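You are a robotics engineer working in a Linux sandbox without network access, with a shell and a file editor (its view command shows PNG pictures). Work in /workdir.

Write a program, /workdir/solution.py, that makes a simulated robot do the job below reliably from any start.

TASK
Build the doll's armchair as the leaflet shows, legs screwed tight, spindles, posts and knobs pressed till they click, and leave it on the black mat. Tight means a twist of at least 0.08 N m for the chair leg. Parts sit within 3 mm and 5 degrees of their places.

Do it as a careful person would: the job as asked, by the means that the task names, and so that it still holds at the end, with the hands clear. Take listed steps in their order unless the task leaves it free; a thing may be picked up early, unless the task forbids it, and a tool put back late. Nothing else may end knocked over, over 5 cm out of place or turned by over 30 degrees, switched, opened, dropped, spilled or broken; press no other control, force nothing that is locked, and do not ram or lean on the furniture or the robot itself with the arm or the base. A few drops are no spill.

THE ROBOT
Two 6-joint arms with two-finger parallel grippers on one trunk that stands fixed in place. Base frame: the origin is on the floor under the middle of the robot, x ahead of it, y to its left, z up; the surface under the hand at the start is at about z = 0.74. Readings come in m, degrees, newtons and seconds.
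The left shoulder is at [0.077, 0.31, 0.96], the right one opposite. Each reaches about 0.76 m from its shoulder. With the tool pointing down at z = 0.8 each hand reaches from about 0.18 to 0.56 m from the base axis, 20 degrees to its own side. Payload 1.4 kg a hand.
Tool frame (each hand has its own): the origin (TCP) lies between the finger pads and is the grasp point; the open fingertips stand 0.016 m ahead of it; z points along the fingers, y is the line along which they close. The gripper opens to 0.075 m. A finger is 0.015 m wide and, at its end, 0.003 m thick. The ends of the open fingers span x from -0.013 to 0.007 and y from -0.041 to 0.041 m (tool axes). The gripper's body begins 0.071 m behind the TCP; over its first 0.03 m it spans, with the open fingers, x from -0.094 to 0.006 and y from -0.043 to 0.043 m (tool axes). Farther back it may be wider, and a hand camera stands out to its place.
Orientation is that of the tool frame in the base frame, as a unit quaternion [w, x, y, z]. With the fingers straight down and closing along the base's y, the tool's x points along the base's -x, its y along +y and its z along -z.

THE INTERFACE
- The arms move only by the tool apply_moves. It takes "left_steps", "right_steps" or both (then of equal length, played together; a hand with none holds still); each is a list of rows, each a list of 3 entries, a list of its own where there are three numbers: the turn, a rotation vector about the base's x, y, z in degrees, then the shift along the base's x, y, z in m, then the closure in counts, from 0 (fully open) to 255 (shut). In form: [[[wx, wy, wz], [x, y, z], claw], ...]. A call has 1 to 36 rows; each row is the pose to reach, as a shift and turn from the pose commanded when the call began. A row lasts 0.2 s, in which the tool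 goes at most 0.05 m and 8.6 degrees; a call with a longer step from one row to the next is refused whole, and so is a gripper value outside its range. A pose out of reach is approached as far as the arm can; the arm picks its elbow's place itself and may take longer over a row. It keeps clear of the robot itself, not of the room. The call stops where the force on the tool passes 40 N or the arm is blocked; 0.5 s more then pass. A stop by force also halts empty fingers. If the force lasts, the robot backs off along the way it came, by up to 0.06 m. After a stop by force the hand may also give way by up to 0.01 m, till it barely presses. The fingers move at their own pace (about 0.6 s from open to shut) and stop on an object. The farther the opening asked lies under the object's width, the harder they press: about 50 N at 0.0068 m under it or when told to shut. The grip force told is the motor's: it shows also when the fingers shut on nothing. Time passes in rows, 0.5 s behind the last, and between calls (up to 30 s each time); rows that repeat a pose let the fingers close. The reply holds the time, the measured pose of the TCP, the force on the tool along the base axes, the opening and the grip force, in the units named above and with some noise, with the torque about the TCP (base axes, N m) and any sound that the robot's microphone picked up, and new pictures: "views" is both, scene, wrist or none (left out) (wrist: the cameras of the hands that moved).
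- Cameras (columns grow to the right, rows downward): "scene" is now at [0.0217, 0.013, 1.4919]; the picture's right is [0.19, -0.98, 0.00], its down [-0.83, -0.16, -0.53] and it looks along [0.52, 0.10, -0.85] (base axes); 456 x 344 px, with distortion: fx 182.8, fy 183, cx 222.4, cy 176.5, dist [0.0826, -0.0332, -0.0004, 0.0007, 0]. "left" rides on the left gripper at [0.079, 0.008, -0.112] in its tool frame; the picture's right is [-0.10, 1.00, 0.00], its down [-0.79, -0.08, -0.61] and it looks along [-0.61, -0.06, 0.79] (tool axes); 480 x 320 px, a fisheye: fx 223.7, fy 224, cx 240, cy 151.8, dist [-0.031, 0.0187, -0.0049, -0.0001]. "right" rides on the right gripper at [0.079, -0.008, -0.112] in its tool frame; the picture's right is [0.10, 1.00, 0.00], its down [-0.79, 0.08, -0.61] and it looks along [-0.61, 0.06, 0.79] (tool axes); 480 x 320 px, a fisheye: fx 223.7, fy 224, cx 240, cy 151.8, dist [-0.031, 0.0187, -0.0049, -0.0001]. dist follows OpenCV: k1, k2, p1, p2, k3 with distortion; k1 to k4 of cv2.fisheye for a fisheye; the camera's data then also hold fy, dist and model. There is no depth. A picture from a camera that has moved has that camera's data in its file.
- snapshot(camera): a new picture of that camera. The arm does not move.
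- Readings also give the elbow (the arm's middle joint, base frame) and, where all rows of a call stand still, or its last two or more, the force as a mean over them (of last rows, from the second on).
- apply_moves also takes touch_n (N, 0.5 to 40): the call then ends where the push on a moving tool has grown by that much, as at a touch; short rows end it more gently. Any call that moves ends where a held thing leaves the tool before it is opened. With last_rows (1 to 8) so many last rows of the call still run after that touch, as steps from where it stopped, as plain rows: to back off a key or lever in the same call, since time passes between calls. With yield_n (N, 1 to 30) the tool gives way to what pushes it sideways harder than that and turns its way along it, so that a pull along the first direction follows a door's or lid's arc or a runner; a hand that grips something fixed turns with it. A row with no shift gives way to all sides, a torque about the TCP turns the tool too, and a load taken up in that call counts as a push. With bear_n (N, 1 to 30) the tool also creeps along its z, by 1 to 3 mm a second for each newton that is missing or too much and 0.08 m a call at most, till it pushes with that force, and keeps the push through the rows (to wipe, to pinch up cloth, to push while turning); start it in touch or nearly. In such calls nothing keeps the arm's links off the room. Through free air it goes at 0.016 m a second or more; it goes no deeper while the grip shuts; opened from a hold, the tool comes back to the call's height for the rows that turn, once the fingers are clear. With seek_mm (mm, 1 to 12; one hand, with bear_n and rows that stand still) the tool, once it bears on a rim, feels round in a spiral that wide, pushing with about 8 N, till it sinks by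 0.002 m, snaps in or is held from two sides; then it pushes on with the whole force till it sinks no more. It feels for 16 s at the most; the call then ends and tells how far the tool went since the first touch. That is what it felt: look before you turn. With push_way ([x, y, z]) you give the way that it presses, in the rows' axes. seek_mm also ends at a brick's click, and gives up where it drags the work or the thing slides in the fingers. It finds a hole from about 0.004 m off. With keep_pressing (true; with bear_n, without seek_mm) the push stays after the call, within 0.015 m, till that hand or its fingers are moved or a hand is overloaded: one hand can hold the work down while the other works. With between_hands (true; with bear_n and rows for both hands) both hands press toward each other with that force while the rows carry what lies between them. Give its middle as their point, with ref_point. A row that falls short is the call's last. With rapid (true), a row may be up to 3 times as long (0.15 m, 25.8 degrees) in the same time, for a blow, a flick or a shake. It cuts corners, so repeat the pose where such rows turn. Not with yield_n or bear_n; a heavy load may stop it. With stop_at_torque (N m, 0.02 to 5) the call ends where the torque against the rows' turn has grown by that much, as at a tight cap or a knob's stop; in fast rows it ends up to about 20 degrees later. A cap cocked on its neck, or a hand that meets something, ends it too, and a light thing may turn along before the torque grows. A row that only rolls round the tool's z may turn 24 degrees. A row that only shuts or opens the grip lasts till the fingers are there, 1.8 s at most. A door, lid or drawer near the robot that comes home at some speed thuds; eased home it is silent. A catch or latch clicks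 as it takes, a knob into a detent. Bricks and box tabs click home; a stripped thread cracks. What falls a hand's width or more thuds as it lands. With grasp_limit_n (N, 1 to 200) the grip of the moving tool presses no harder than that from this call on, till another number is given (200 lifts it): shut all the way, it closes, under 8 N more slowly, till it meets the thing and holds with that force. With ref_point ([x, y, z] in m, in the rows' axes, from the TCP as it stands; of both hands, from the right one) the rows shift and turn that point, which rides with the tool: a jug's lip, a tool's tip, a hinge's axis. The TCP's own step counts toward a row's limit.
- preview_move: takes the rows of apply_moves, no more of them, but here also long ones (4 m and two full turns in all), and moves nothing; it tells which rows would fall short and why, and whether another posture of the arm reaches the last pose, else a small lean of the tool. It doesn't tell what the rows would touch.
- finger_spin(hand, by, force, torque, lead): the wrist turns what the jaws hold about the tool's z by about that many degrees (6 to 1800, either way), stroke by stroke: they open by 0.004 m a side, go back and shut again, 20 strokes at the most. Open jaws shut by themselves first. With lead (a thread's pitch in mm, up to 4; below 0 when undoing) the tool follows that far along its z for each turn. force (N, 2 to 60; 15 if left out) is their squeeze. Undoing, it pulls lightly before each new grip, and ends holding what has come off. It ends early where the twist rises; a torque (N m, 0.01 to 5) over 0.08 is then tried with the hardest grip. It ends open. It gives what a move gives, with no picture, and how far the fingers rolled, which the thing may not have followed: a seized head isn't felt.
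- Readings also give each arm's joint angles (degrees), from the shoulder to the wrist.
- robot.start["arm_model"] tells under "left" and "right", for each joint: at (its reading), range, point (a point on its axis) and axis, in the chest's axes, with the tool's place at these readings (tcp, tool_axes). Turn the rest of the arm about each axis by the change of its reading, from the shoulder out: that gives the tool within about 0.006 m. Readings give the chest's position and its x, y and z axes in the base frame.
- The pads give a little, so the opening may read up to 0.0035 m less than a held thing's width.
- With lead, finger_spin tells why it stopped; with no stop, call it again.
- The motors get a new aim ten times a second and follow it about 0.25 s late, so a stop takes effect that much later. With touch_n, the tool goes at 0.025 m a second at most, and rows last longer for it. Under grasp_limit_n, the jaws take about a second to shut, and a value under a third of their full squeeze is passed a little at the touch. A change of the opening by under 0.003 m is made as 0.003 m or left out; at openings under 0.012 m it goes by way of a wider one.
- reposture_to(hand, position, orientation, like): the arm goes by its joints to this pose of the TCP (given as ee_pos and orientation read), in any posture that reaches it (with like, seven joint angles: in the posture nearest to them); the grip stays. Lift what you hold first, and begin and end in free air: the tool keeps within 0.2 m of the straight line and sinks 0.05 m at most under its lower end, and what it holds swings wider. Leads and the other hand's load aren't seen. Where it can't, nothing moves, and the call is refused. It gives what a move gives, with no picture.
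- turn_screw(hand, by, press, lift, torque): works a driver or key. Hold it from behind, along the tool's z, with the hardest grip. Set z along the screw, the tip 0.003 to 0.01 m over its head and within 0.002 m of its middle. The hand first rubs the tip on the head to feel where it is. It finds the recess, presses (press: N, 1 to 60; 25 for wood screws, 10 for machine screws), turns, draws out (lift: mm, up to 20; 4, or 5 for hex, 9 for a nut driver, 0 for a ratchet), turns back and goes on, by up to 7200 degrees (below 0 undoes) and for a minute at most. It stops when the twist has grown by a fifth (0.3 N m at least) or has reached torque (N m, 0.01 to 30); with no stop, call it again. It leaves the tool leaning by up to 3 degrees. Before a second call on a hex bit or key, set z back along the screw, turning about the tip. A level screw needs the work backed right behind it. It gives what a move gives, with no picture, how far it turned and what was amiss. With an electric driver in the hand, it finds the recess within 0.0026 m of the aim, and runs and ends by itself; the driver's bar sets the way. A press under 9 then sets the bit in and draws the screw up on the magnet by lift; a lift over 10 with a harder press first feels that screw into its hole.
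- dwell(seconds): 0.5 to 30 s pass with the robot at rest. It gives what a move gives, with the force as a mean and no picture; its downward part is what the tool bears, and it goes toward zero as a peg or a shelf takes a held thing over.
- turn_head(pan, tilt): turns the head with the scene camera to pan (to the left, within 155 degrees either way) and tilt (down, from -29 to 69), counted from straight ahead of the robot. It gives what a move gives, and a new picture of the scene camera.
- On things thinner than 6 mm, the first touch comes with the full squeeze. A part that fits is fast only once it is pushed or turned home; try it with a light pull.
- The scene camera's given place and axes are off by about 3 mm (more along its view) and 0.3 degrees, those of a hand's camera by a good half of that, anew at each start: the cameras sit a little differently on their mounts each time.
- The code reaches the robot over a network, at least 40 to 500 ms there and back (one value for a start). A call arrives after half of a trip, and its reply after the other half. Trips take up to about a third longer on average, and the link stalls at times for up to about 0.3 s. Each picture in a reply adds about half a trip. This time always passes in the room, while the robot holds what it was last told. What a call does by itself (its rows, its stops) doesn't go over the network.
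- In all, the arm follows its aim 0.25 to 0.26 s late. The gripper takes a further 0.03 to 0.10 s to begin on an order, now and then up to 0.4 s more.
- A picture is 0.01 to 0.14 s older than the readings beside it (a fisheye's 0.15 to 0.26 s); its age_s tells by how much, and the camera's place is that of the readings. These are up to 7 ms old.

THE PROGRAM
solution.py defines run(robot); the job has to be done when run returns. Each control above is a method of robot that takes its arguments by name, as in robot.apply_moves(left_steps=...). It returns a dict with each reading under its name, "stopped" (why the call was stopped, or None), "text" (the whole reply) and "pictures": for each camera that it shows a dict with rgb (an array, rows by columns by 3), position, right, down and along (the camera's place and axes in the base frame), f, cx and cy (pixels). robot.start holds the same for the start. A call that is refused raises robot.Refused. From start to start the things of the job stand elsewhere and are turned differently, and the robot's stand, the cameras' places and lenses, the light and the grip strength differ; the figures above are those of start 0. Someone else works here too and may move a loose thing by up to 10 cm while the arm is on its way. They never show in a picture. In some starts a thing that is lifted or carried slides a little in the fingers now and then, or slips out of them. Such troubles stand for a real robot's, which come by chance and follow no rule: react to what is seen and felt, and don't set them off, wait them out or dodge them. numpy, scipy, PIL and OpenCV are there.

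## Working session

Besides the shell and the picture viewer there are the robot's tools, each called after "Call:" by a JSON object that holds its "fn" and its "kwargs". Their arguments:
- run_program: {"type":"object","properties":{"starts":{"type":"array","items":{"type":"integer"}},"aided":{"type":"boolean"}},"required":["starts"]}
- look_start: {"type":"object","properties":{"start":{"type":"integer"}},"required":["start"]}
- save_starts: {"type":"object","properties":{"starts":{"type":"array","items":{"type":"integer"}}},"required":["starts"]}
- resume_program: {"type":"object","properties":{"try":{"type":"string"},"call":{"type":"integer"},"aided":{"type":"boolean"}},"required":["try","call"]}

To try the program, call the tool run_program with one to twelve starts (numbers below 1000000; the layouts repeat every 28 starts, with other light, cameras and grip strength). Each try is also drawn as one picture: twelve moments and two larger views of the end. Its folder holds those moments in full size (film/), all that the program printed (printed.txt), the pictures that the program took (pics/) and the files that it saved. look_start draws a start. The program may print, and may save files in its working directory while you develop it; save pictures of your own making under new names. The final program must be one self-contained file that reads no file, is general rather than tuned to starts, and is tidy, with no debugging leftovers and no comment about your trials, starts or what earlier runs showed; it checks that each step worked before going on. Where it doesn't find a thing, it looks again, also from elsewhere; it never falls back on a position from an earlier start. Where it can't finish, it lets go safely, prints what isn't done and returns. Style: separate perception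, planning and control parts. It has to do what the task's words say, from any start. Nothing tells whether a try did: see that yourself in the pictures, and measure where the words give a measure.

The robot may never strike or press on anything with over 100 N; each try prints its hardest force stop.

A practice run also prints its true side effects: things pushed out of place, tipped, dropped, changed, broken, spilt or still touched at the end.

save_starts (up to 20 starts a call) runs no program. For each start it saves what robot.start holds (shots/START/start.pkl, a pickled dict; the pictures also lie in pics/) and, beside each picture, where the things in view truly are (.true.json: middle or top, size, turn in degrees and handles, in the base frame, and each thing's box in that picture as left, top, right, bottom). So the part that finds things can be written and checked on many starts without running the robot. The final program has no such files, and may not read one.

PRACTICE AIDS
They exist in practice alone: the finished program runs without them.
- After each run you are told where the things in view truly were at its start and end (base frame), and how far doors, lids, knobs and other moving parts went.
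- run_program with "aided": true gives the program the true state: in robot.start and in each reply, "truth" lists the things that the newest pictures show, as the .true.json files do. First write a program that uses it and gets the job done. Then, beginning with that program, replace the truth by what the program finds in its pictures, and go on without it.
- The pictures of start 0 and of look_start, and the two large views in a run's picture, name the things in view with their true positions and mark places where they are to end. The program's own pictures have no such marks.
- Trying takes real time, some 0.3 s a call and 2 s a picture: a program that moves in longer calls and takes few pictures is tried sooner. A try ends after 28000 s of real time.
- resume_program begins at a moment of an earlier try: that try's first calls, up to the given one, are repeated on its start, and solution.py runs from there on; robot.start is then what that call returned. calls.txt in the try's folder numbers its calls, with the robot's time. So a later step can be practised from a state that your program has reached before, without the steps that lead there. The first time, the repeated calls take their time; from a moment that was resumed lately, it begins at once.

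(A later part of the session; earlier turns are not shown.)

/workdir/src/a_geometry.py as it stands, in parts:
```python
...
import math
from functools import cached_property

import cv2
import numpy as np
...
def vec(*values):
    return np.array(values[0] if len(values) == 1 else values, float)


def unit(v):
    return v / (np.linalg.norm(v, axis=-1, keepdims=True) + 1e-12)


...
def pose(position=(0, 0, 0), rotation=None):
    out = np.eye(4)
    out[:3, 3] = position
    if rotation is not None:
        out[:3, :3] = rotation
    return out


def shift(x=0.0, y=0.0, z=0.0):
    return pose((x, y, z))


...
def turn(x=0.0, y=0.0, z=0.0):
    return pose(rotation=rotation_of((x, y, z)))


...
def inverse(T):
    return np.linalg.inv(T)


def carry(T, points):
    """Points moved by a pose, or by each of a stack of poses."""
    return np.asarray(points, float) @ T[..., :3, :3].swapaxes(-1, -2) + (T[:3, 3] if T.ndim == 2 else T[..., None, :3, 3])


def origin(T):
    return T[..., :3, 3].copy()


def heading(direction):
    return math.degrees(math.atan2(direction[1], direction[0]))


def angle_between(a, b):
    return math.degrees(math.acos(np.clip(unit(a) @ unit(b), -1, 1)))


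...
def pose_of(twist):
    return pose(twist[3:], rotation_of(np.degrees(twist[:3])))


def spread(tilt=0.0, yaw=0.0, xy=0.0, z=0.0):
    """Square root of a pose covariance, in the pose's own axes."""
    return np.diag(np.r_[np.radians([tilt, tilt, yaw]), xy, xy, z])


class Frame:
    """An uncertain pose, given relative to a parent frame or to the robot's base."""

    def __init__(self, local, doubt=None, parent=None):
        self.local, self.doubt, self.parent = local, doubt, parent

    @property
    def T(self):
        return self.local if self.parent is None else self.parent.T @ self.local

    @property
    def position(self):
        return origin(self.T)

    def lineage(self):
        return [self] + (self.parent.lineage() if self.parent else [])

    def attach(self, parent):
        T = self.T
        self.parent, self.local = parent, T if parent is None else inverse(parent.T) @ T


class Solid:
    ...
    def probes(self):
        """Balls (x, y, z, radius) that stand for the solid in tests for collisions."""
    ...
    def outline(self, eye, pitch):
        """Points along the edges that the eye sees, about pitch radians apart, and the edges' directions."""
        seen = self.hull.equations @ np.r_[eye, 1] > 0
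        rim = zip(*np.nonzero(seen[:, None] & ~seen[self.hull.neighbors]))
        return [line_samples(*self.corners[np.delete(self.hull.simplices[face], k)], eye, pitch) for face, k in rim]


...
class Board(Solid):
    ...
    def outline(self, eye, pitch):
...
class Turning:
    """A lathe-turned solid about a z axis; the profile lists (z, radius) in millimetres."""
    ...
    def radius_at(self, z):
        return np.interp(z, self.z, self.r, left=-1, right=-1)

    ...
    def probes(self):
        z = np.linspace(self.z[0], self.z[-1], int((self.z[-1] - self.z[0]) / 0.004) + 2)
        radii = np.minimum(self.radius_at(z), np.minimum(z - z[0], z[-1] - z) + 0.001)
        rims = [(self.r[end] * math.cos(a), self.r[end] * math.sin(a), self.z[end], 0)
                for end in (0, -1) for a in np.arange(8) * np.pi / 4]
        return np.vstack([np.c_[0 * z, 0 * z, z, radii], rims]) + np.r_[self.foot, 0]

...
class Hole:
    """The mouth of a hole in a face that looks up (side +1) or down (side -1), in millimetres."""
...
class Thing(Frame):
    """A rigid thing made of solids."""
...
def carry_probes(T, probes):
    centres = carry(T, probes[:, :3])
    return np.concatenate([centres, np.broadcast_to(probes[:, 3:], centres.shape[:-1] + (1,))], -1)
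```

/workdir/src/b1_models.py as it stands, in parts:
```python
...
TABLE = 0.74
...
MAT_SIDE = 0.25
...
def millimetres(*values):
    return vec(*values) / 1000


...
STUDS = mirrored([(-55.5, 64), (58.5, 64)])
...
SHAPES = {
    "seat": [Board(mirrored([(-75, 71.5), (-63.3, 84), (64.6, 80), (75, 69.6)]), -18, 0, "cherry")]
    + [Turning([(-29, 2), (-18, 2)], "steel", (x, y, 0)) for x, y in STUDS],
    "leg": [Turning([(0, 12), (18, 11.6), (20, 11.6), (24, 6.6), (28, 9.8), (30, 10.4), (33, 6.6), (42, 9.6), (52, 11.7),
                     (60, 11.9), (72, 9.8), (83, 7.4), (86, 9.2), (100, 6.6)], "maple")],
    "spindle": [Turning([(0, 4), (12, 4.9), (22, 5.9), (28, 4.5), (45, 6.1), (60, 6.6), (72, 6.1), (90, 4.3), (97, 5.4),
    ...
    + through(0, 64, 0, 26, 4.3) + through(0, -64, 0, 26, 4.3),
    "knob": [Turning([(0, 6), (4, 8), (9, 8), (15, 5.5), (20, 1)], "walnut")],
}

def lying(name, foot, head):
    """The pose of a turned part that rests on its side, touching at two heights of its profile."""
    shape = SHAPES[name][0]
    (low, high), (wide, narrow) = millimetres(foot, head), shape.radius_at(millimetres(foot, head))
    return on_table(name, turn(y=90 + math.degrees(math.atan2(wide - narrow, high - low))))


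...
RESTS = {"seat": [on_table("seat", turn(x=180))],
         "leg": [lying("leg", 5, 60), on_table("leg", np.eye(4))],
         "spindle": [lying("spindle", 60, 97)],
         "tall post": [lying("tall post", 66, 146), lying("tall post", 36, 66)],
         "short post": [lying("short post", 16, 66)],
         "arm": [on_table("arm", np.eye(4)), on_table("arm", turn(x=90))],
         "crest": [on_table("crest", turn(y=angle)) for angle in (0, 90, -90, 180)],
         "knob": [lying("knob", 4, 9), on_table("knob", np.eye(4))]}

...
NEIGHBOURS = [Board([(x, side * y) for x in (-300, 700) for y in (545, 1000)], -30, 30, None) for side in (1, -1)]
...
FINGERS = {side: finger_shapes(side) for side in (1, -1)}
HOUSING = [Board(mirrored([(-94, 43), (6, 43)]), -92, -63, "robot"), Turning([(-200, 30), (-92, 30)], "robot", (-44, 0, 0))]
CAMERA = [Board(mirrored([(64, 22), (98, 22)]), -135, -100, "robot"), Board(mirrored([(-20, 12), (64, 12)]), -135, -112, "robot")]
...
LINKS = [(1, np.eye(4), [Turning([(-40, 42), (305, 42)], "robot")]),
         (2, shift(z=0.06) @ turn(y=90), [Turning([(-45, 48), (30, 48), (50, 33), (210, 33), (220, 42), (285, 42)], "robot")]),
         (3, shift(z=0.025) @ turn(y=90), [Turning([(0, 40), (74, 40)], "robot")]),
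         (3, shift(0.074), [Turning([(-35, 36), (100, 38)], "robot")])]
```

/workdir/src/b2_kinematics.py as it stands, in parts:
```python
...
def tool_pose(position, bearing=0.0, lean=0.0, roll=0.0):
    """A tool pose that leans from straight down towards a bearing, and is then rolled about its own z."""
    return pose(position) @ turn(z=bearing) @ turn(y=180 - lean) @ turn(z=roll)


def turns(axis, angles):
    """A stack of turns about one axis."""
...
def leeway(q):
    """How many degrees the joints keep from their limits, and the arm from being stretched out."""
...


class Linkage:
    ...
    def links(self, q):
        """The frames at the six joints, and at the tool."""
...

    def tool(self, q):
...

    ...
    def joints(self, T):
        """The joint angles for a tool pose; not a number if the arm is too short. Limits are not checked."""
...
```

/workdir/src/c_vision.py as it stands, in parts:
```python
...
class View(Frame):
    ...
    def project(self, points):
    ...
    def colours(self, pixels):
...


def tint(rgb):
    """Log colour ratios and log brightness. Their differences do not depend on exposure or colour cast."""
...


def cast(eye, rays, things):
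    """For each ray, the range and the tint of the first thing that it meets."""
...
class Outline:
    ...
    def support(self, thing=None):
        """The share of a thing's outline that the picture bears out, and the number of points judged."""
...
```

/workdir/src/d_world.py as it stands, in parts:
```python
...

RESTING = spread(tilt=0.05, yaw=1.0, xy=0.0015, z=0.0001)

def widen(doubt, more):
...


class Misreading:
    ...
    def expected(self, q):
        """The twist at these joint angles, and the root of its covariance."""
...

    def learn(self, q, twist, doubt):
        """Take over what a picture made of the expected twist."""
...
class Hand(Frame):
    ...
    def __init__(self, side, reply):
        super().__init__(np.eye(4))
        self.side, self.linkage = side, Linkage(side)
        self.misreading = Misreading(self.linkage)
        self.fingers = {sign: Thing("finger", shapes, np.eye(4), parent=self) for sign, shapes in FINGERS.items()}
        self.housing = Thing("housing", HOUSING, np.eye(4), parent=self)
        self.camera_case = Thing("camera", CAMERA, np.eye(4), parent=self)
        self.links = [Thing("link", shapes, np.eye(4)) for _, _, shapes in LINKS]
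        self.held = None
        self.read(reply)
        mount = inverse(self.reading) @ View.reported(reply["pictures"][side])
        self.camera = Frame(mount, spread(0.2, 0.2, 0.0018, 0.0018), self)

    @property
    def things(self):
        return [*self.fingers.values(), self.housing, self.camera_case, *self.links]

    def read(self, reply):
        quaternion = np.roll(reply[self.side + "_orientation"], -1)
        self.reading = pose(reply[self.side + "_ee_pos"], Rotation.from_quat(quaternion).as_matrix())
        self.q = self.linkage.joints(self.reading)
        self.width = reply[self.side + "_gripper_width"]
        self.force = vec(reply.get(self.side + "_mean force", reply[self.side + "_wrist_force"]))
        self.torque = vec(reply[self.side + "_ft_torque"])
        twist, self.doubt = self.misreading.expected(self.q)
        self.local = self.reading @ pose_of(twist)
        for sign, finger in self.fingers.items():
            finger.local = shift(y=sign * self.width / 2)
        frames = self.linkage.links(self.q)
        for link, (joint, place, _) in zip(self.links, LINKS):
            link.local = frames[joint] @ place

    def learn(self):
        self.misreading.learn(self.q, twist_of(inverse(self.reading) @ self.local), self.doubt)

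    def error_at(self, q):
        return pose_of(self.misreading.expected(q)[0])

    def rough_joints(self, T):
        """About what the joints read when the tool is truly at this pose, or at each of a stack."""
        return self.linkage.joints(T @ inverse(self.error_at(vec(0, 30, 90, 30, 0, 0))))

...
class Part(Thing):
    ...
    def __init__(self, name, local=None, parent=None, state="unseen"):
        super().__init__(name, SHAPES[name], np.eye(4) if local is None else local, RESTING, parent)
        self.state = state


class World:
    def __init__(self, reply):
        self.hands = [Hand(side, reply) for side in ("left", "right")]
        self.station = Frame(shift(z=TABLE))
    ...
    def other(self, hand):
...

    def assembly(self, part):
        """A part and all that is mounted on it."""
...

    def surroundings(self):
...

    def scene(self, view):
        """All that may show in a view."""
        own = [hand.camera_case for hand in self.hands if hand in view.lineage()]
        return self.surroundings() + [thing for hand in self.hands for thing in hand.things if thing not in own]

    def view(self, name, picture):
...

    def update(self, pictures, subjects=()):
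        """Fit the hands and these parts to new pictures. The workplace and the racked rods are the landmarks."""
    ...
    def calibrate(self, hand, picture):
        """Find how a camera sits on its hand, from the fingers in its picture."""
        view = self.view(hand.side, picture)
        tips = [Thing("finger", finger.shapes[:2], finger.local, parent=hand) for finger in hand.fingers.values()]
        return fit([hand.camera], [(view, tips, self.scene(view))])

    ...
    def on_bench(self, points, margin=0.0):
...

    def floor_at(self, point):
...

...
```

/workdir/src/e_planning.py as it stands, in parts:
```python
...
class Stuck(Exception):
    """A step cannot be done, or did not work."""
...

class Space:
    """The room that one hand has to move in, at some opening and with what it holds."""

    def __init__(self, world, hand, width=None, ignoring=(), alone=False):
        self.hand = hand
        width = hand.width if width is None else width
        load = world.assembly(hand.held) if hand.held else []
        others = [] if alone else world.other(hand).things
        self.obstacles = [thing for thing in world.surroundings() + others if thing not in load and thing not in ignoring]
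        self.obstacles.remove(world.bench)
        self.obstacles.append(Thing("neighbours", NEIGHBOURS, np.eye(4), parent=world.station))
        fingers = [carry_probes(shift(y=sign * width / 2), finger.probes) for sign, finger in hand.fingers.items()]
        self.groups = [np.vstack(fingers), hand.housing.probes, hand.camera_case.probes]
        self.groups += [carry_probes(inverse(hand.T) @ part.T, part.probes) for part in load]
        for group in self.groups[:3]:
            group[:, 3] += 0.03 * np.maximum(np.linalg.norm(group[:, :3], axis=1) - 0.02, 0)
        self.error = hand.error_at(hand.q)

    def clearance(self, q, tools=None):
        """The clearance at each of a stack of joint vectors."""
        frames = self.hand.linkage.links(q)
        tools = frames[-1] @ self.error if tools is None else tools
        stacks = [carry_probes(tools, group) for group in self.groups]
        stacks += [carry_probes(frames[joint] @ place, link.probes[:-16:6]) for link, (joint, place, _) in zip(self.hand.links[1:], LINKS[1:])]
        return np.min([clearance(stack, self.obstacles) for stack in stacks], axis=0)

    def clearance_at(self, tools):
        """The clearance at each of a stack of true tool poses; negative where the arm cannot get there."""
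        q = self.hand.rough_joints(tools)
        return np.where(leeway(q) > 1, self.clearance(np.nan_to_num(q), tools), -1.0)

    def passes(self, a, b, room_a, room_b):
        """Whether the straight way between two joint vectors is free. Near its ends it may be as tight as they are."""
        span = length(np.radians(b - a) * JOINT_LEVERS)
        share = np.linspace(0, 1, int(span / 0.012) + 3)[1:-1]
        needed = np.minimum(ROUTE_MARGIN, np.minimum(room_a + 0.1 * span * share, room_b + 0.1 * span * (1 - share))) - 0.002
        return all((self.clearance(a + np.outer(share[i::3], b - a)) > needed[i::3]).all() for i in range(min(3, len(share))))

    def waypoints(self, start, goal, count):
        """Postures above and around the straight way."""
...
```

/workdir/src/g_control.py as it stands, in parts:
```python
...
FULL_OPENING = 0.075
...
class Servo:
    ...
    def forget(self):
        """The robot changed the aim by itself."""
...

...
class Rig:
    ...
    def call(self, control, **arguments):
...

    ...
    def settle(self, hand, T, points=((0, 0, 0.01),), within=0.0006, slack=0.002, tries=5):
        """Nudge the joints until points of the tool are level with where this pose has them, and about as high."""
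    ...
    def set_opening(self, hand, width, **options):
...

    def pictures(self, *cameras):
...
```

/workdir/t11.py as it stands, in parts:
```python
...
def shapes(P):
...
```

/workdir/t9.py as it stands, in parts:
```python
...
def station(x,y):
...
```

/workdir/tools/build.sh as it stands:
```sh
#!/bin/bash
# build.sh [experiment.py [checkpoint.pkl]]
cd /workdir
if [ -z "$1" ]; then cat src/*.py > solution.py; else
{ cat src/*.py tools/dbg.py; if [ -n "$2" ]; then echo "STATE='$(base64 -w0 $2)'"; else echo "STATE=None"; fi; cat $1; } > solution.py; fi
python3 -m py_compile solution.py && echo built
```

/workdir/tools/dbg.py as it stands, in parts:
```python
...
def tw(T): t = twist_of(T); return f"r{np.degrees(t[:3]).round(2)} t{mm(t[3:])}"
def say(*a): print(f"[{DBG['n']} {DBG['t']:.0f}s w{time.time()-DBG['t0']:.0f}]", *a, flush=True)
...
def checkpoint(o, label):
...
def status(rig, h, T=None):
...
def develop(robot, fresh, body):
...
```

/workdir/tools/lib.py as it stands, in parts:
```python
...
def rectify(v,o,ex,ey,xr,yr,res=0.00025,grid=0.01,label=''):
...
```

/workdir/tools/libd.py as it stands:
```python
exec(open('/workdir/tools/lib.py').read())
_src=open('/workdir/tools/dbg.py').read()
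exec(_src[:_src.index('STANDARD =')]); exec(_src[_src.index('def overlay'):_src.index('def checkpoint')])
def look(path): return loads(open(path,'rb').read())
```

View /workdir/view/a.png

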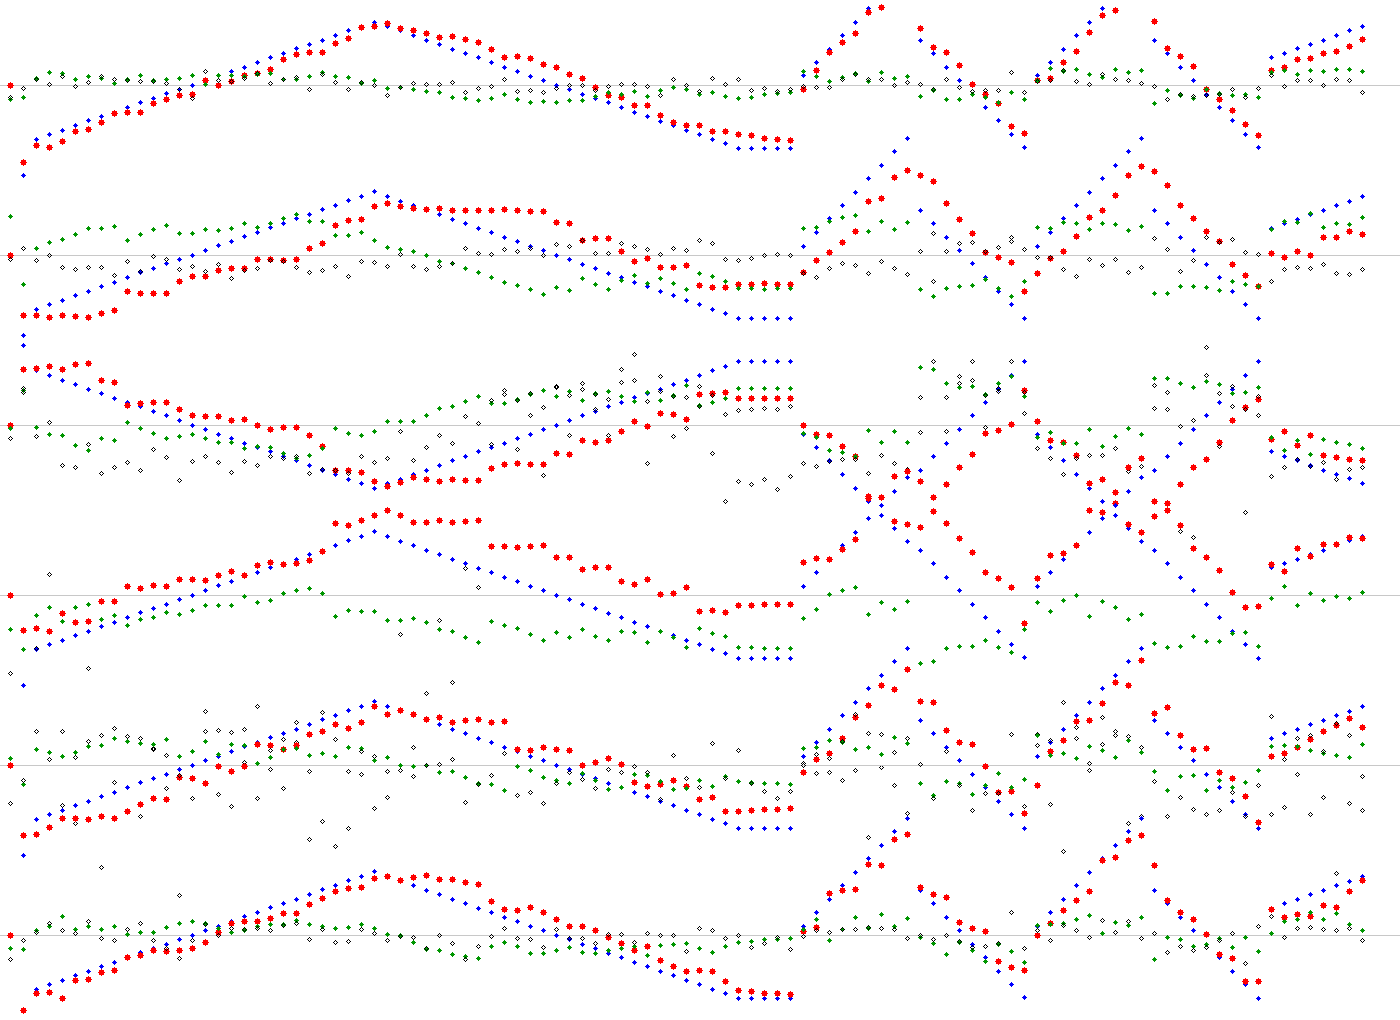

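```bash
cd /workdir && cat > t14.py <<'EOF'
exec(open('tools/libd.py').read())
w,pics,sub=look('runs/006_start3/look/0045.pkl'); c=w.parts[3]; c.doubt=spread(0.05,3,0.004,0.0001)
o=w.update(pics,[c]); print(o[0].support(c), c.T); v=o[0].view
s=np.sign(carry(inverse(c.T),v.position)[0]); print('side',s)
im=rectify(v,carry(c.T,vec(s*0.010,0,0)),c.T[:3,1]*s,c.T[:3,2],(-0.09,0.09),(-0.005,0.035),0.0002)
P=carry(c.T,np.array([[s*.01,y,z] for z in (0.005,0.0145,0.022) for y in np.linspace(-.04,.04,9)])); t=tint(v.colours(v.project(P))).reshape(3,9,3).mean(1); print(t, t[1]-t[0])
cv2.imwrite('view/a.png',im)
EOF
python3 t14.py
```

```text
(0.9207085412012315, 171) [[-0.9342 -0.3567 -0.0001  0.3577]
 [ 0.3567 -0.9342 -0.0001 -0.3726]
 [-0.0001 -0.0001  1.      0.74  ]
 [ 0.      0.      0.      1.    ]]
side 1.0
[[0.4109 0.4248 0.9952]
 [0.2647 0.3716 1.0747]
 [0.3142 0.3905 1.0431]] [-0.1461 -0.0532  0.0795]
```

View /workdir/view/a.png

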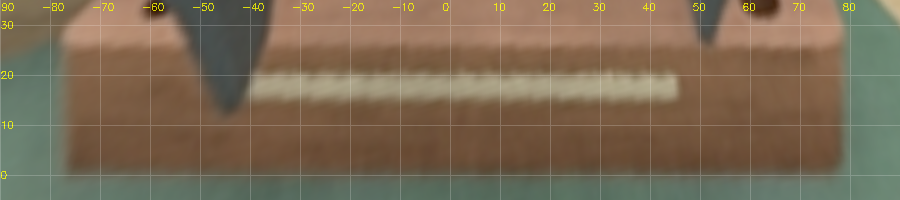

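```bash
cd /workdir && python3 - <<'EOF'
import re
def sub(path,a,b,n=1):
    s=open(path).read(); assert a in s,(path,a); open(path,'w').write(s.replace(a,b,n))
sub('src/a_geometry.py','from functools import cached_property\n','from functools import cached_property\nfrom typing import NamedTuple\n')
sub('src/a_geometry.py','class Frame:','''def seen_from(T, doubt):
    """The root of a pose covariance, carried from a frame's axes over to those of a pose T in that frame."""
    back = T[:3, :3].T
    return np.block([[back, np.zeros((3, 3))], [back @ np.cross(np.eye(3), origin(T)).T, back]]) @ doubt


class Frame:''')
sub('src/b1_models.py','''    "knob": [Turning([(0, 6), (4, 8), (9, 8), (15, 5.5), (20, 1)], "walnut")],
}
''','''    "knob": [Turning([(0, 8), (3, 9.1), (7, 9.5), (11, 9.3), (15, 8.3), (19, 5.9), (24, 1.8)], "walnut"), Hole(0, 0, 0, 4.5, -1)],
}
INLAY = millimetres([(-10, y, 18) for y in range(-40, 41, 5)])

''')
sub('src/b1_models.py','lying("knob", 4, 9)','lying("knob", 6, 9)')
sub('src/d_world.py','''        self.fingers = {sign: Thing("finger", shapes, np.eye(4), parent=self) for sign, shapes in FINGERS.items()}
        self.housing = Thing("housing", HOUSING, np.eye(4), parent=self)
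        self.camera_case = Thing("camera", CAMERA, np.eye(4), parent=self)
        self.links = [Thing("link", shapes, np.eye(4)) for _, _, shapes in LINKS]
        self.held = None
''','''        self.held = self.q = None
''')
s=open('src/d_world.py').read()
a=s.index('    @property\n    def things(self):'); b=s.index('    def learn(self):')
s=s[:a]+'''    def read(self, reply):
        quaternion = np.roll(reply[self.side + "_orientation"], -1)
        motors = self.linkage.joints(pose(reply[self.side + "_ee_pos"], Rotation.from_quat(quaternion).as_matrix()))
        self.q = motors if self.q is None else np.clip(self.q, motors - BACKLASH, motors + BACKLASH)
        self.reading = self.linkage.tool(self.q)
        self.width = reply[self.side + "_gripper_width"]
        self.force = vec(reply.get(self.side + "_mean force", reply[self.side + "_wrist_force"]))
        self.torque = vec(reply[self.side + "_ft_torque"])
        twist, self.doubt = self.misreading.expected(self.q)
        self.local = self.reading @ pose_of(twist)
        self.things = self.body(self, self.q, self.width)

    def body(self, tool, q, width):
        """The fingers, the housing, the camera's case and the links, for a tool frame and its joint angles."""
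        frames = self.linkage.links(q)
        things = [Thing("finger", shapes, shift(y=sign * width / 2), parent=tool) for sign, shapes in FINGERS.items()]
        things += [Thing("housing", HOUSING, np.eye(4), parent=tool), Thing("camera", CAMERA, np.eye(4), parent=tool)]
        return things + [Thing("link", shapes, frames[joint] @ place) for joint, place, shapes in LINKS]

    def body_at(self, T, width):
        return self.body(Frame(T), self.rough_joints(T), width)

'''+s[b:]
open('src/d_world.py','w').write(s)
sub('src/d_world.py','RESTING = spread','BACKLASH = vec(0.13, 0.06, 0.06, 0.1, 0.1, 0.08)\nRESTING = spread')
sub('src/d_world.py','''        own = [hand.camera_case for hand in self.hands if hand in view.lineage()]
        return self.surroundings() + [thing for hand in self.hands for thing in hand.things if thing not in own]''',
'''        return self.surroundings() + [thing for hand in self.hands for thing in hand.things
                                      if not (thing.name == "camera" and hand in view.lineage())]''')
sub('src/d_world.py','for finger in hand.fingers.values()]','for finger in hand.things[:2]]')
sub('src/d_world.py','''        self.state = state
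''','''        self.state = state

    @property
    def middle(self):
        return carry(self.T, self.shapes[0].centre)
''')
s=open('src/e_planning.py').read()
a=s.index('class Space:'); b=s.index('    def clearance_at')
s=s[:a]+'''class Space:
    """The room that one hand has to move in, at some opening and with what it holds.

    Unless others are given, the other hand counts where it is now. With bare, the load is left out.
    """

    def __init__(self, world, hand, width=None, ignoring=(), others=None, bare=False):
        self.hand = hand
        width = hand.width if width is None else width
        load = world.assembly(hand.held) if hand.held else []
        things = world.surroundings() + (world.other(hand).things if others is None else others)
        self.floor = [world.mat, world.border]
        self.obstacles = [thing for thing in things if thing not in [*load, *ignoring, *self.floor, world.bench]]
        self.obstacles.append(Thing("neighbours", NEIGHBOURS, np.eye(4), parent=world.station))
        fingers, housing, camera = (np.vstack([carry_probes(thing.local, thing.probes) for thing in things])
                                    for things in np.split(np.array(hand.body(None, hand.q, width)[:4]), (2, 3)))
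        for group in (fingers, housing, camera):
            group[:, 3] += 0.03 * np.maximum(np.linalg.norm(group[:, :3], axis=1) - 0.02, 0)
        self.groups = [fingers, housing, camera] + [carry_probes(inverse(hand.T) @ part.T, part.probes) for part in load if not bare]
        self.error = hand.error_at(hand.q)

    def clearance(self, q, tools=None):
        """The clearance at each of a stack of joint vectors. The fingers may come nearer to the bench than the rest."""
        frames = self.hand.linkage.links(q)
        tools = frames[-1] @ self.error if tools is None else tools
        stacks = [carry_probes(tools, group) for group in self.groups]
        stacks += [carry_probes(frames[joint] @ place, shapes[0].probes[:-16:6]) for joint, place, shapes in LINKS[1:]]
        over_bench = [clearance(stack, self.floor) for stack in stacks]
        over_bench[0] += 0.005 * (over_bench[0] > -0.0005)
        return np.min(over_bench + [clearance(stack, self.obstacles) for stack in stacks], axis=0)

'''+s[b:]
open('src/e_planning.py','w').write(s)
EOF
cat > src/f_grasping.py <<'EOF'


# ======================================================================================
# Planning: how to hold each part, where to set it down for a new grip, and where to look from.
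# ======================================================================================

BACK_OFF = 0.045
FINGER_GAP = 0.009
RELEASE_GAP = 0.005
REGRIP_COST = 3.0


class Grip(NamedTuple):
    pose: np.ndarray
    width: float
    cost: float


class Site(NamedTuple):
    """Where a part is taken or left: its pose, how far it must rise to be free, and the fingers' gap to it."""
    pose: np.ndarray
    lift: float
    gap: float = FINGER_GAP
    cost: float = 0.0


class Move(NamedTuple):
    """One carry. The poses are the part's, turned about its axis to suit the grip."""
    hand: Hand
    grip: Grip
    source: np.ndarray
    target: Site


def grip_on(point, width, cost, lean, bearing=0, pad=(-2, 0, 4)):
    """The tool, leaning from a part's -z towards a bearing, with a point of its pads at a point of the part."""
    return Grip(tool_pose(millimetres(point), bearing, lean) @ pose(-millimetres(pad)), width / 1000, cost)


def rod_grips(name, *holds):
    """Grips round a turned part. A hold is a height, a cost and some leans; the steep leans are for a part that lies."""
    shape, grips = SHAPES[name][0], []
    for height, cost, leans in holds:
        radius = 1000 * shape.radius_at(height / 1000)
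        for lean in leans:
            pad = (-1, 0, 18 - radius if lean >= 60 else 4)
            grips.append(grip_on((0, 0, height), 2 * radius, cost + (abs(lean - 10) / 50) ** 2, lean, pad=pad))
    housing = Thing("housing", HOUSING, np.eye(4))
    return [grip for grip in grips if housing.clearance(carry(inverse(grip.pose), shape.probes[:, :3])).min() > 0.008]


def board_grips(points, width, bearing, leans):
    """Grips across a board, with the fingertips just above its underside."""
    return [grip_on((x, y, 2.5 + 16 * math.cos(math.radians(lean)) + 5 * math.sin(math.radians(abs(lean)))), width,
                    cost + (abs(lean - 10) / 50) ** 2, lean, bearing + way, pad=(0, 0, 0))
            for x, y, cost in points for lean in leans for way in (0, 180)]


GRIPS = {"leg": rod_grips("leg", (56, 0, (0, 15, 30, 45, 60, 90))),
         "spindle": rod_grips("spindle", (118, 0, (-20, 10, 20, 30, 40, 50, 60)), (60, 0.3, (70, 90))),
         "tall post": rod_grips("tall post", (132, 0, (-20, 10, 20, 30, 40, 50, 60)), (85, 0.3, (70, 90))),
         "short post": rod_grips("short post", (64, 0, (-20, 10, 20, 30, 40, 50, 60)), (38, 0.3, (70, 90))),
         "arm": board_grips([(-8, 0, 0)], 28, 0, (-20, 0, 20, 30, 45, 60)),
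         "crest": board_grips([(0, 0, 0)], 20, 90, (-20, 0, 20, 30, 45, 60)),
         "knob": [grip_on((0, 0, 9.5), 19, (abs(lean - 45) / 100) ** 2, lean, pad=(-1, 0, 8.5)) for lean in (30, 45, 60, 75, 90, 105)]}
SPINS = {name: turns(2, np.arange(0, 360, 15 if isinstance(SHAPES[name][0], Turning) else 360)) for name in SHAPES}


def strain(q):
    """How awkward a posture is; infinite if the arm cannot take it."""
    free = leeway(q)
    awkward = 3 / np.maximum(free, 1) + 0.15 * (q[..., 5] / 90) ** 2 + 0.3 * (q[..., 4] / 70) ** 2
    return np.where(free > 2, awkward, np.inf)


def tightness(room):
    return np.where(room > 0.001, 0.004 / np.maximum(room, 0.001), np.inf)


def stations(tools, lift):
    """For tool poses at a site: those, the poses backed off along the fingers, and the lifted ones."""
    return np.array([tools, tools @ shift(z=-BACK_OFF / 2), tools @ shift(z=-BACK_OFF), shift(z=lift / 2) @ tools, shift(z=lift) @ tools])


def rough_cost(hand, tools, lift):
    """A lower bound of what it costs to take or leave a part with these tool poses."""
    lowest = carry(tools, millimetres([(98, 0, -100), (-94, 0, -63), (0, 43, -63), (0, -43, -63), (0, 0, 14)]))[..., 2].min(-1)
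    cost = np.full(len(tools), np.inf)
    on = lowest > TABLE
    cost[on] = strain(hand.rough_joints(stations(tools[on], lift)[::2])).max(0) + tightness(0.03)
    return cost


def best_hold(world, part, hand, grip, site):
    """The cost of holding a part like this at a site, and the pose of the part that suits the grip best."""
    poses = site.pose @ SPINS[part.name]
    cost = rough_cost(hand, poses @ grip.pose, site.lift)
    some = np.flatnonzero(np.isfinite(cost))
    if not len(some):
        return np.inf, site.pose
    tools = stations(poses[some] @ grip.pose, site.lift)
    space = Space(world, hand, grip.width + 2 * site.gap, world.assembly(part), others=[], bare=True)
    room = space.clearance_at(tools.reshape(-1, 4, 4)).reshape(tools.shape[:2]).min(0)
    cost[some] += tightness(room) - tightness(0.03)
    return cost.min(), poses[cost.argmin()]


def resting_places(world, part, count=30):
    """Free places on the bench where a part may be set down, in all its turns."""
    shape, sites = part.shapes[0], []
    things = [thing for thing in world.surroundings() if thing not in (part, world.mat, world.bench, world.border)]
    spots = vec([(x, y, TABLE + 0.01) for x in np.arange(0.22, 0.6, 0.035) for y in np.arange(-0.42, 0.43, 0.035)])
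    off_mat = np.abs(carry(inverse(world.station.T), spots)[:, :2]).max(1) - MAT_SIDE / 2
    spots = spots[world.on_bench(spots, shape.radius + 0.02) & (np.abs(off_mat) > min(shape.radius, 0.02))]
    room = np.min([np.linalg.norm(spots[:, None, :2] - carry(thing.T, thing.probes[:, :3])[:, :2], axis=-1).min(1)
                   for thing in things], axis=0) - shape.radius
    costs = 0.02 / np.maximum(room + 0.03, 0.001) + np.abs(spots[:, 0] - 0.35) + np.abs(np.abs(spots[:, 1]) - 0.15)
    for i in np.argsort(costs)[:count]:
        for rest in RESTS[part.name][:2 if part.name in ("leg", "knob") else 1]:
            round_about = isinstance(shape, Turning) and rest[2, 2] > 0.9
            for yaw in np.arange(0, 360, 360 if round_about else 30):
                sites.append(Site(shift(*spots[i, :2], world.floor_at(spots[i])) @ turn(z=yaw) @ rest, 0.03, cost=costs[i]))
    room = clearance(carry_probes(np.array([site.pose for site in sites]), part.probes), things)
    return [site for site, free in zip(sites, room) if free > 0.012]


def plan_carry(world, part, source, target):
    """The first carry on the best way from one site to another: straight there, or by a place for a new grip."""
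    options = [(hand, grip) for hand in world.hands for grip in GRIPS[part.name]]
    sites, spins, holds = [source, target], SPINS[part.name], {}

    def estimates(some):
        poses = np.array([site.pose for site in some])[:, None] @ spins
        return vec([rough_cost(hand, (poses @ grip.pose).reshape(-1, 4, 4), some[0].lift).reshape(len(some), -1).min(1)
                    + grip.cost / 2 for hand, grip in options])

    def confirmed(*entries):
        """Replace estimates by true costs. Tells whether they were all true already."""
        for option, site in entries:
            if (option, site) not in holds:
                cost, holds[option, site] = best_hold(world, part, *options[option], sites[site])
                table[option, site] = cost + options[option][1].cost / 2
                return False
        return True

    def move(option, site):
        return Move(*options[option], holds[option, 0], sites[site]._replace(pose=holds[option, site]))

    table = np.hstack([estimates([source]), estimates([target])])
    while True:
        direct = table[:, :2].sum(1)
        best = direct.argmin()
        if not np.isfinite(direct[best]) or confirmed((best, 0), (best, 1)):
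            break
    if direct[best] < REGRIP_COST + 2:
        return move(best, 1)
    places = resting_places(world, part)
    sites, table = sites + places, np.hstack([table, estimates(places)])
    extra = vec([site.cost for site in places]) + REGRIP_COST
    while True:
        there, onward = table[:, :1] + table[:, 2:], table[:, 1:2] + table[:, 2:]
        total = there.min(0) + np.minimum(onward.min(0), 30 + extra) + extra
        place = total.argmin()
        first, second = there[:, place].argmin(), onward[:, place].argmin()
        if total[place] >= direct[best]:
            break
        if confirmed((first, 0), (second, 1), (first, place + 2), (second, place + 2)):
            return move(first, place + 2)
    if np.isfinite(direct[best]):
        return move(best, 1)
    raise Stuck(f"no way to take hold of the {part.name}")


def viewpoint(world, hand, point, others, distance=0.2, across=None):
    """A free tool pose from which a hand's camera sees a point well; if a direction is given, from across that."""
    tools, costs = [], []
    for bearing, elevation, aside, reach in itertools.product(range(-120, 121, 15), (20, 35, 50, 65), (-25, 0, 25), (0.85, 1.1, 1.4)):
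        T = tool_pose((0, 0, 0), bearing + aside, 72 - elevation)
        sight = tool_pose((0, 0, 0), bearing, 90 - elevation)[:3, 2]
        tools.append(pose(point - distance * reach * sight - carry(T, origin(hand.camera.local))) @ T)
        alike = 0 if across is None else math.cos(math.radians(bearing - heading(across))) ** 2
        costs.append(2 * reach + 1.5 * alike + abs(elevation - 40) / 50 + abs(aside) / 200)
    tools = np.array(tools)
    costs += strain(hand.rough_joints(tools)) + 0.3 * np.linalg.norm(origin(tools) - hand.position, axis=1)
    space = Space(world, hand, FULL_OPENING, others=others)
    for some in np.array_split(np.argsort(costs), 20):
        for i in some[np.isfinite(costs[some]) & (space.clearance_at(tools[some]) > 0.02)]:
            eye = origin(tools[i] @ hand.camera.local)
            around = point + 0.012 * vec([(0, 0, 1), (1, 0, 0.5), (-1, 0, 0.5), (0, 1, 0.5), (0, -1, 0.5)])
            ranges = cast(eye, unit(around - eye), space.obstacles)[0]
            if (ranges > np.linalg.norm(around - eye, axis=1) - 0.025).all():
                return tools[i]
    return None
EOF
cat > t15.py <<'EOF'
exec(open('tools/libd.py').read())
n,rig=look('runs/006_start3/ck/0046.pkl'); w=rig.world
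for p in w.parts: p.shapes=SHAPES[p.name]
for h in w.hands: h.things=h.body(h,h.q,h.width)
def show(m): print(m.hand.side,'lean',round(angle_between(m.grip.pose[:3,2],vec(0,0,-1))),'q pick',m.hand.rough_joints(m.source@m.grip.pose).round(0),'q put',m.hand.rough_joints(m.target.pose@m.grip.pose).round(0),origin(m.target.pose).round(3),m.target.lift)
print({k:len(v) for k,v in GRIPS.items()})
for leg,(x,y) in zip(w.parts[6:10],STUDS):
    t=time.time(); show(plan_carry(w,leg,Site(leg.T,0.04),Site(w.chair.T@shift(x/1e3,y/1e3,-0.018)@turn(x=180),0.025,RELEASE_GAP))); print(time.time()-t)
w.chair.local=shift(0.41,-0.03,0.86)
for p,xyz,lift in [(10,(58,0,-12),.03),(13,(58,64,-12),.03),(15,(-33,64,-12),.03),(1,(8,64,54),.13),(2,(8,64,54),.13),(3,(58,0,134),.05),(4,(58,64,160),.025),(5,(58,64,160),.025)]:
    p=w.parts[p]; t=time.time(); print(p.name,end=' '); show(plan_carry(w,p,Site(p.T,0.04),Site(w.chair.T@pose(millimetres(xyz)),lift,RELEASE_GAP))); print(time.time()-t)
t=time.time(); T=viewpoint(w,w.hands[0],carry(w.chair.T,vec(.058,0,0)),[],across=vec(1,1,0)); print(T,w.hands[0].rough_joints(T),time.time()-t)
EOF
python3 t15.py
```

```text
{'leg': 6, 'spindle': 9, 'tall post': 9, 'short post': 9, 'arm': 12, 'crest': 12, 'knob': 6}
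left lean 15 q pick [-17.  52.  68.  45. -10.  42.] q put [-51.  47.  74.  41.   1.   5.] [ 0.367 -0.075  0.76 ] 0.025
0.45278501510620117
left lean 15 q pick [-10.  52.  68.  55. -17.  80.] q put [-41.  27. 107.  27.   3.   1.] [0.359 0.052 0.76 ] 0.025
0.19669055938720703
left lean 30 q pick [ -5.  36. 101.  10.   5.  -3.] q put [-42.  51.  70.  25.   3.   0.] [ 0.481 -0.068  0.761] 0.025
0.16041111946105957
left lean 15 q pick [  2.  52.  67.  53.  17. -57.] q put [-31.  45.  77.  39.  -1.  11.] [0.473 0.06  0.76 ] 0.025
0.18459224700927734
spindle right lean 30 q pick [ -1.  13. 119.  22.   8. -12.] q put [33. 34. 66. 53. -1.  6.] [ 0.468 -0.03   0.848] 0.03
0.14025235176086426
tall post right lean 40 q pick [-12.  36.  83.  39.  31. -48.] q put [38. 34. 66. 43.  5. -2.] [0.468 0.034 0.848] 0.03
0.12111568450927734
short post right lean 10 q pick [  8.  58.  56.  62.   6. -49.] q put [45. 48. 52. 74. -3. 33.] [0.377 0.034 0.848] 0.03
0.4761817455291748
arm left lean 0 q pick [  2.  38. 107.  33.   4. -22.] q put [ 21.  21. 135.  26.   3. -98.] [0.325 0.35  0.74 ] 0.03
1.513641357421875
arm left lean 0 q pick [-16.  33. 115.  32.   4. -56.] q put [-45.  23. 133.  21.  -2.  76.] [0.29 0.14 0.74] 0.03
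4.465305328369141
crest right lean 20 q pick [-15.  29. 125.  25.  17. -80.] q put [-19.  21. 139.   4.   6. -15.] [ 0.325 -0.385  0.74 ] 0.03
1.1589465141296387
knob Traceback (most recent call last):
  File "/workdir/t15.py", line 11, in <module>
    p=w.parts[p]; t=time.time(); print(p.name,end=' '); show(plan_carry(w,p,Site(p.T,0.04),Site(w.chair.T@pose(millimetres(xyz)),lift,RELEASE_GAP))); print(time.time()-t)
                                                             ~~~~~~~~~~^^^^^^^^^^^^^^^^^^^^^^^^^^^^^^^^^^^^^^^^^^^^^^^^^^^^^^^^^^^^^^^^^^^^^^^^^^^^
  File "/workdir/src/f_grasping.py", line 171, in plan_carry
    raise Stuck(f"no way to take hold of the {part.name}")
Stuck: no way to take hold of the knob
```

```bash
cd /workdir && cat > src/h_skills.py <<'EOF'


# ======================================================================================
# Control: looking, taking hold, setting down and fitting parts.
# ======================================================================================

NUDGED = spread(tilt=0.1, yaw=1.0, xy=0.0015, z=0.0002)
RACKED = spread(tilt=0.4, yaw=0.0, xy=0.0004, z=0.0002)


def in_hand_doubt(part, share=1.0):
    """How a part may have shifted between the flat pads."""
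    turned = 8.0 if part.name == "knob" else 0.7
    return seen_from(part.local, np.diag(np.r_[np.radians([turned, max(turned, 2.0), turned]), 0.0015, 0.0004, 0.0015])) * share


class Skills:
    def __init__(self, rig):
        self.rig, self.world = rig, rig.world

    def look(self, hands, *subjects):
        """Fit the hands and these parts to new pictures. Gives for each part the share of its outline that was found."""
        for part in subjects:
            more = in_hand_doubt(part, 0.5) if part.state == "held" else RACKED if part.state == "racked" else NUDGED
            part.doubt = widen(part.doubt, more)
        outlines = self.world.update(self.rig.pictures(*[hand.side for hand in hands]), subjects)
        found = vec([[outline.support(part) for part in subjects] for outline in outlines]).reshape(len(hands), -1, 2)
        return (found[..., 0] * found[..., 1]).sum(0) / (found[..., 1].sum(0) + 2)

    def travel(self, hand, T, **options):
        if stopped := self.rig.travel(hand, T, **options):
            raise Stuck(f"the {hand.side} hand was stopped: {stopped}")

    def glide(self, hand, *poses, **options):
        if stopped := self.rig.glide(hand, *poses, **options):
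            raise Stuck(f"the {hand.side} hand was stopped: {stopped}")

    def park(self, hand):
        self.travel(hand, tool_pose((0.22, 0.47 * hand.linkage.sign, 1.03), 30 * hand.linkage.sign, 30))

    def make_way(self, hand, tools):
        """Park the other hand if it is near where this one is to go."""
        other = self.world.other(hand)
        bodies = [thing for T in tools for thing in hand.body_at(T, FULL_OPENING)]
        space = Space(self.world, other, others=bodies)
        space.obstacles, space.floor = bodies, []
        if space.clearance(other.q[None])[0] < 0.029:
            self.park(other)

    def post_watcher(self, hand, point, tools):
        """Bring the other hand's camera to where it sees a point from across this hand's line of sight."""
        other = self.world.other(hand)
        bodies = [thing for T in tools for thing in hand.body_at(T, hand.width + 2 * RELEASE_GAP)]
        T = viewpoint(self.world, other, point, bodies, across=point - origin(tools[0] @ hand.camera.local))
        if T is None:
            self.make_way(hand, tools)
            return []
        self.travel(other, T)
        return [other]

    def take(self, part, move):
        """Take hold of a part, and check that the fingers stopped at its width."""
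        hand, grip = move.hand, move.grip
        part.local = part.local @ inverse(part.T) @ move.source
        self.make_way(hand, stations(part.T @ grip.pose, 0.05))
        self.travel(hand, part.T @ grip.pose @ shift(z=-BACK_OFF - 0.01))
        self.rig.set_opening(hand, grip.width + 2 * FINGER_GAP)
        for distance in (BACK_OFF * 0.6, 0.0):
            if self.look([hand], part)[0] < 0.4:
                raise Stuck(f"the {part.name} is not where it was")
            self.glide(hand, part.T @ grip.pose @ shift(z=-BACK_OFF * 0.6), part.T @ grip.pose @ shift(z=-distance), step=0.008)
        self.rig.settle(hand, part.T @ grip.pose, within=0.0015, slack=0.0015, tries=3)
        self.rig.set_opening(hand, 0.0)
        if not -0.005 < hand.width - grip.width < 0.003:
            raise Stuck(f"the fingers missed the {part.name}")
        part.attach(hand)
        centred = carry(part.local, origin(grip.pose))[1]
        part.local = shift(y=-centred) @ part.local
        part.state, hand.held, part.doubt = "held", part, in_hand_doubt(part)

    def lift(self, hand, height):
        self.glide(hand, shift(z=height) @ hand.T, step=0.008, free=False)

    def release(self, hand, state, gap=RELEASE_GAP):
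        """Open the fingers and draw them back."""
        part = hand.held
        part.attach(self.world.chair if state == "mounted" else None)
        part.state, hand.held = state, None
        self.rig.set_opening(hand, hand.width + 2 * gap + 0.002)
        self.glide(hand, hand.T @ shift(z=-BACK_OFF), step=0.008, free=False)
EOF
cat > exp.py <<'EOF'
def fresh(robot): return None
def body(rig):
    w=rig.world; L,R=w.hands
    for p in w.parts: p.shapes=SHAPES[p.name]
    for h in w.hands: h.things=h.body(h,h.q,h.width)
    k=Skills(rig); GRIPS['leg']=GRIPS['leg'][:1]
    leg=w.parts[8]; x,y=STUDS[1]; place=shift(x/1e3,y/1e3,-0.018)@turn(x=180)
    mv=plan_carry(w,leg,Site(leg.T,0.04),Site(w.chair.T@place,0.025,RELEASE_GAP)); h=mv.hand
    say('plan',h.side,origin(mv.target.pose))
    place=inverse(w.chair.T)@mv.target.pose
    k.take(leg,mv); status(rig,h); k.lift(h,0.04); status(rig,h); say(k.look([h],leg))
    goal=lambda z:w.chair.T@place@shift(z=z)@inverse(leg.local)
    k.travel(h,goal(0.03)); eyes=[h]+k.post_watcher(h,origin(w.chair.T@place),[goal(0),goal(0.05)])
    def tip(): T=inverse(w.chair.T@place)@leg.T; say('tip',tw(T)); status(rig,h)
    say(k.look(eyes,leg,w.chair)); tip()
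    k.glide(h,goal(0.016),step=0.005); tip(); say(k.look(eyes,leg,w.chair)); tip()
    rig.settle(h,goal(0.015),points=[origin(leg.local)],within=0.001); tip()
    checkpoint((k,place),'above stud')
    for z in (0.010,0.005,0.0,-0.004):
        rig.glide(h,goal(z),step=0.003,free=False); tip()
    say(k.look(eyes,leg,w.chair)); tip()
    checkpoint((k,place),'on stud')
    r=rig.call('finger_spin',hand='left',by=360,force=15,torque=0.12,lead=1.5); print(r['text']); rig.servos[h].forget(); status(rig,h)
    k.look([R],w.chair); rig.pictures('left')
    r=rig.call('finger_spin',hand='left',by=1800,force=15,torque=0.12,lead=1.5); print(r['text']); rig.servos[h].forget(); status(rig,h)
    k.look([R],w.chair); rig.pictures('left')
def run(robot): develop(robot,fresh,body)
EOF
tools/build.sh exp.py runs/006_start3/ck/0046.pkl
```

```text
built
```

Call:
{"fn": "resume_program", "kwargs": {"try": "006_start3", "call": 46}}

```text
start 3: the program ran to its end; ended at 187 s after 29 calls; force stops 0; side effects: none; picture: runs/008_start3/film.png
truly, at the start (base frame, m): black mat top [0.43, -0.012, 0.742], turned -90.0 degrees; chair seat middle [0.42, -0.006, 0.757], turned 94.0 degrees; chair arm middle [0.388, 0.298, 0.747], turned 114.0 degrees; chair arm middle [0.351, 0.179, 0.747], turned 131.0 degrees; crest rail middle [0.358, -0.37, 0.753], turned -111.0 degrees; chair leg middle [0.54, 0.327, 0.796], turned 90.0 degrees; chair leg middle [0.54, 0.271, 0.796], turned 90.0 degrees; chair leg middle [0.54, 0.215, 0.796], turned 90.0 degrees; chair leg middle [0.54, 0.159, 0.796], turned 90.0 degrees; dark back spindle middle [0.43, -0.202, 0.826], turned -90.0 degrees; dark back spindle middle [0.43, -0.247, 0.826], turned -90.0 degrees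; dark back spindle middle [0.43, -0.293, 0.826], turned -90.0 degrees; tall back post middle [0.54, -0.296, 0.84], turned -90.0 degrees; tall back post middle [0.54, -0.345, 0.84], turned -90.0 degrees; short arm post middle [0.54, -0.2, 0.789], turned -90.0 degrees; short arm post middle [0.54, -0.248, 0.789], turned -90.0 degrees
truly, at the end (base frame, m): black mat top [0.43, -0.012, 0.742], turned -90.0 degrees; chair seat middle [0.411, -0.004, 0.757], turned 88.0 degrees; chair arm middle [0.388, 0.298, 0.747], turned 114.0 degrees; chair arm middle [0.351, 0.179, 0.747], turned 131.0 degrees; crest rail middle [0.358, -0.37, 0.753], turned -111.0 degrees; chair leg middle [0.358, 0.061, 0.813], turned 28.0 degrees; chair leg middle [0.54, 0.159, 0.796], turned 90.0 degrees; dark back spindle middle [0.43, -0.202, 0.826], turned -90.0 degrees; dark back spindle middle [0.43, -0.247, 0.826], turned -90.0 degrees; dark back spindle middle [0.43, -0.293, 0.826], turned -90.0 degrees; tall back post middle [0.54, -0.296, 0.84], turned -90.0 degrees; tall back post middle [0.54, -0.345, 0.84], turned -90.0 degrees; short arm post middle [0.54, -0.2, 0.789], turned -90.0 degrees; short arm post middle [0.54, -0.248, 0.789], turned -90.0 degrees; acorn knob middle [0.459, 0.154, 0.749], turned -40.0 degrees; acorn knob middle [0.292, -0.05, 0.749], turned 177.0 degrees
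 the twist at the wrist rose to the torque asked for
time_s: 117.0
left_ee_pos: [0.3568, 0.044, 0.822]
left_orientation: [0.019, 0.47, 0.882, 0.017]
left_wrist_force: [-1.3, 0.9, -0.3]
left_mean force: [-1.61, 1.51, -0.31]
left_ft_torque: [-0.03, -0.01, -0.01]
left_gripper_width: 0.0352
left_finger_force: 0.0
left_joint angles: [43.3, 41.3, 0.0, 84.7, 52.4, 92.5, -12.9]
left_elbow: [0.201, 0.167, 1.1579]
right_ee_pos: [0.2864, -0.0566, 0.8436]
right_orientation: [0.35, -0.434, 0.798, 0.228]
right_wrist_force: [-0.2, -0.7, 1.8]
right_mean force: [0.07, -0.94, 1.77]
right_ft_torque: [-0.09, 0.04, 0.01]
right_gripper_width: 0.075
right_finger_force: 0.1
right_joint angles: [40.4, -0.4, 0.0, 152.6, -19.6, 74.1, -9.5]
right_elbow: [0.074, -0.2879, 1.224]
chest position: [0.0, -0.0, 0.9599]
chest axes: [[1.0, 0.0, 0.0], [0.0, 1.0, 0.0], [0.0, 0.0, 1.0]]
head pan, tilt: [-6.5, 59.0]
fingers rolled: 12.0
strokes: 2
stopped: the twist at the wrist rose to the torque asked for
[70 117s w101] left [0.3574 0.0541 0.8213] q [-43.  41.  85.  52.   3.  13.] lag [-0.1  0.3 -0.1 -0.1  0.  -0.1] F [-1.6  1.5 -0.3] M [-0.03 -0.01 -0.01] w 35.2 
[71 117s w103] look right 0.81/694 | r r[-0.04  0.02 -0.04] t[ 0.3  0.3 -0.1] | seat r[ 0.04  0.02 -0.57] t[-0.7 -0.3  0.1]
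[73 187s w205] finger_spin fingers rolled: 93.0 | strokes: 5
time_s: 186.8
left_ee_pos: [0.3597, 0.0378, 0.804]
left_orientation: [-0.018, 0.992, 0.119, 0.03]
left_wrist_force: [0.3, 0.4, 1.2]
left_mean force: [-0.33, 0.86, 1.09]
left_ft_torque: [0.07, -0.05, -0.01]
left_gripper_width: 0.075
left_finger_force: 0.2
left_joint angles: [48.5, 32.9, 0.0, 104.7, 42.1, 94.1, -117.9]
left_elbow: [0.168, 0.178, 1.1821]
right_ee_pos: [0.2848, -0.0568, 0.842]
right_orientation: [0.348, -0.434, 0.799, 0.228]
right_wrist_force: [0.1, -0.1, 1.3]
right_mean force: [-0.13, -0.39, 0.92]
right_ft_torque: [-0.01, 0.01, 0.02]
right_gripper_width: 0.075
right_finger_force: 0.0
right_joint angles: [40.6, -0.2, 0.0, 152.8, -19.8, 74.1, -9.5]
right_elbow: [0.0749, -0.2878, 1.2238]
chest position: [0.0, -0.0, 0.9599]
chest axes: [[1.0, 0.0, 0.0], [0.0, 1.0, 0.0], [0.0, 0.0, 1.0]]
head pan, tilt: [-6.5, 59.0]
fingers rolled: 93.0
strokes: 5
[73 187s w205] left [0.3611 0.0516 0.7985] q [-48.  33. 105.  42.   4. 118.] lag [-0.1  0.3 -0.1 -0.1  0.  -0.1] F [-0.3  0.9  1.1] M [ 0.07 -0.05 -0.01] w 75.0 
[74 187s w207] look right 0.82/647 | r r[-0.03 -0.01 -0.06] t[-0.   0.1 -0.1] | seat r[0.07 0.06 5.88] t[-7.4 -1.8  0.1]
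[75 187s w208] END
```

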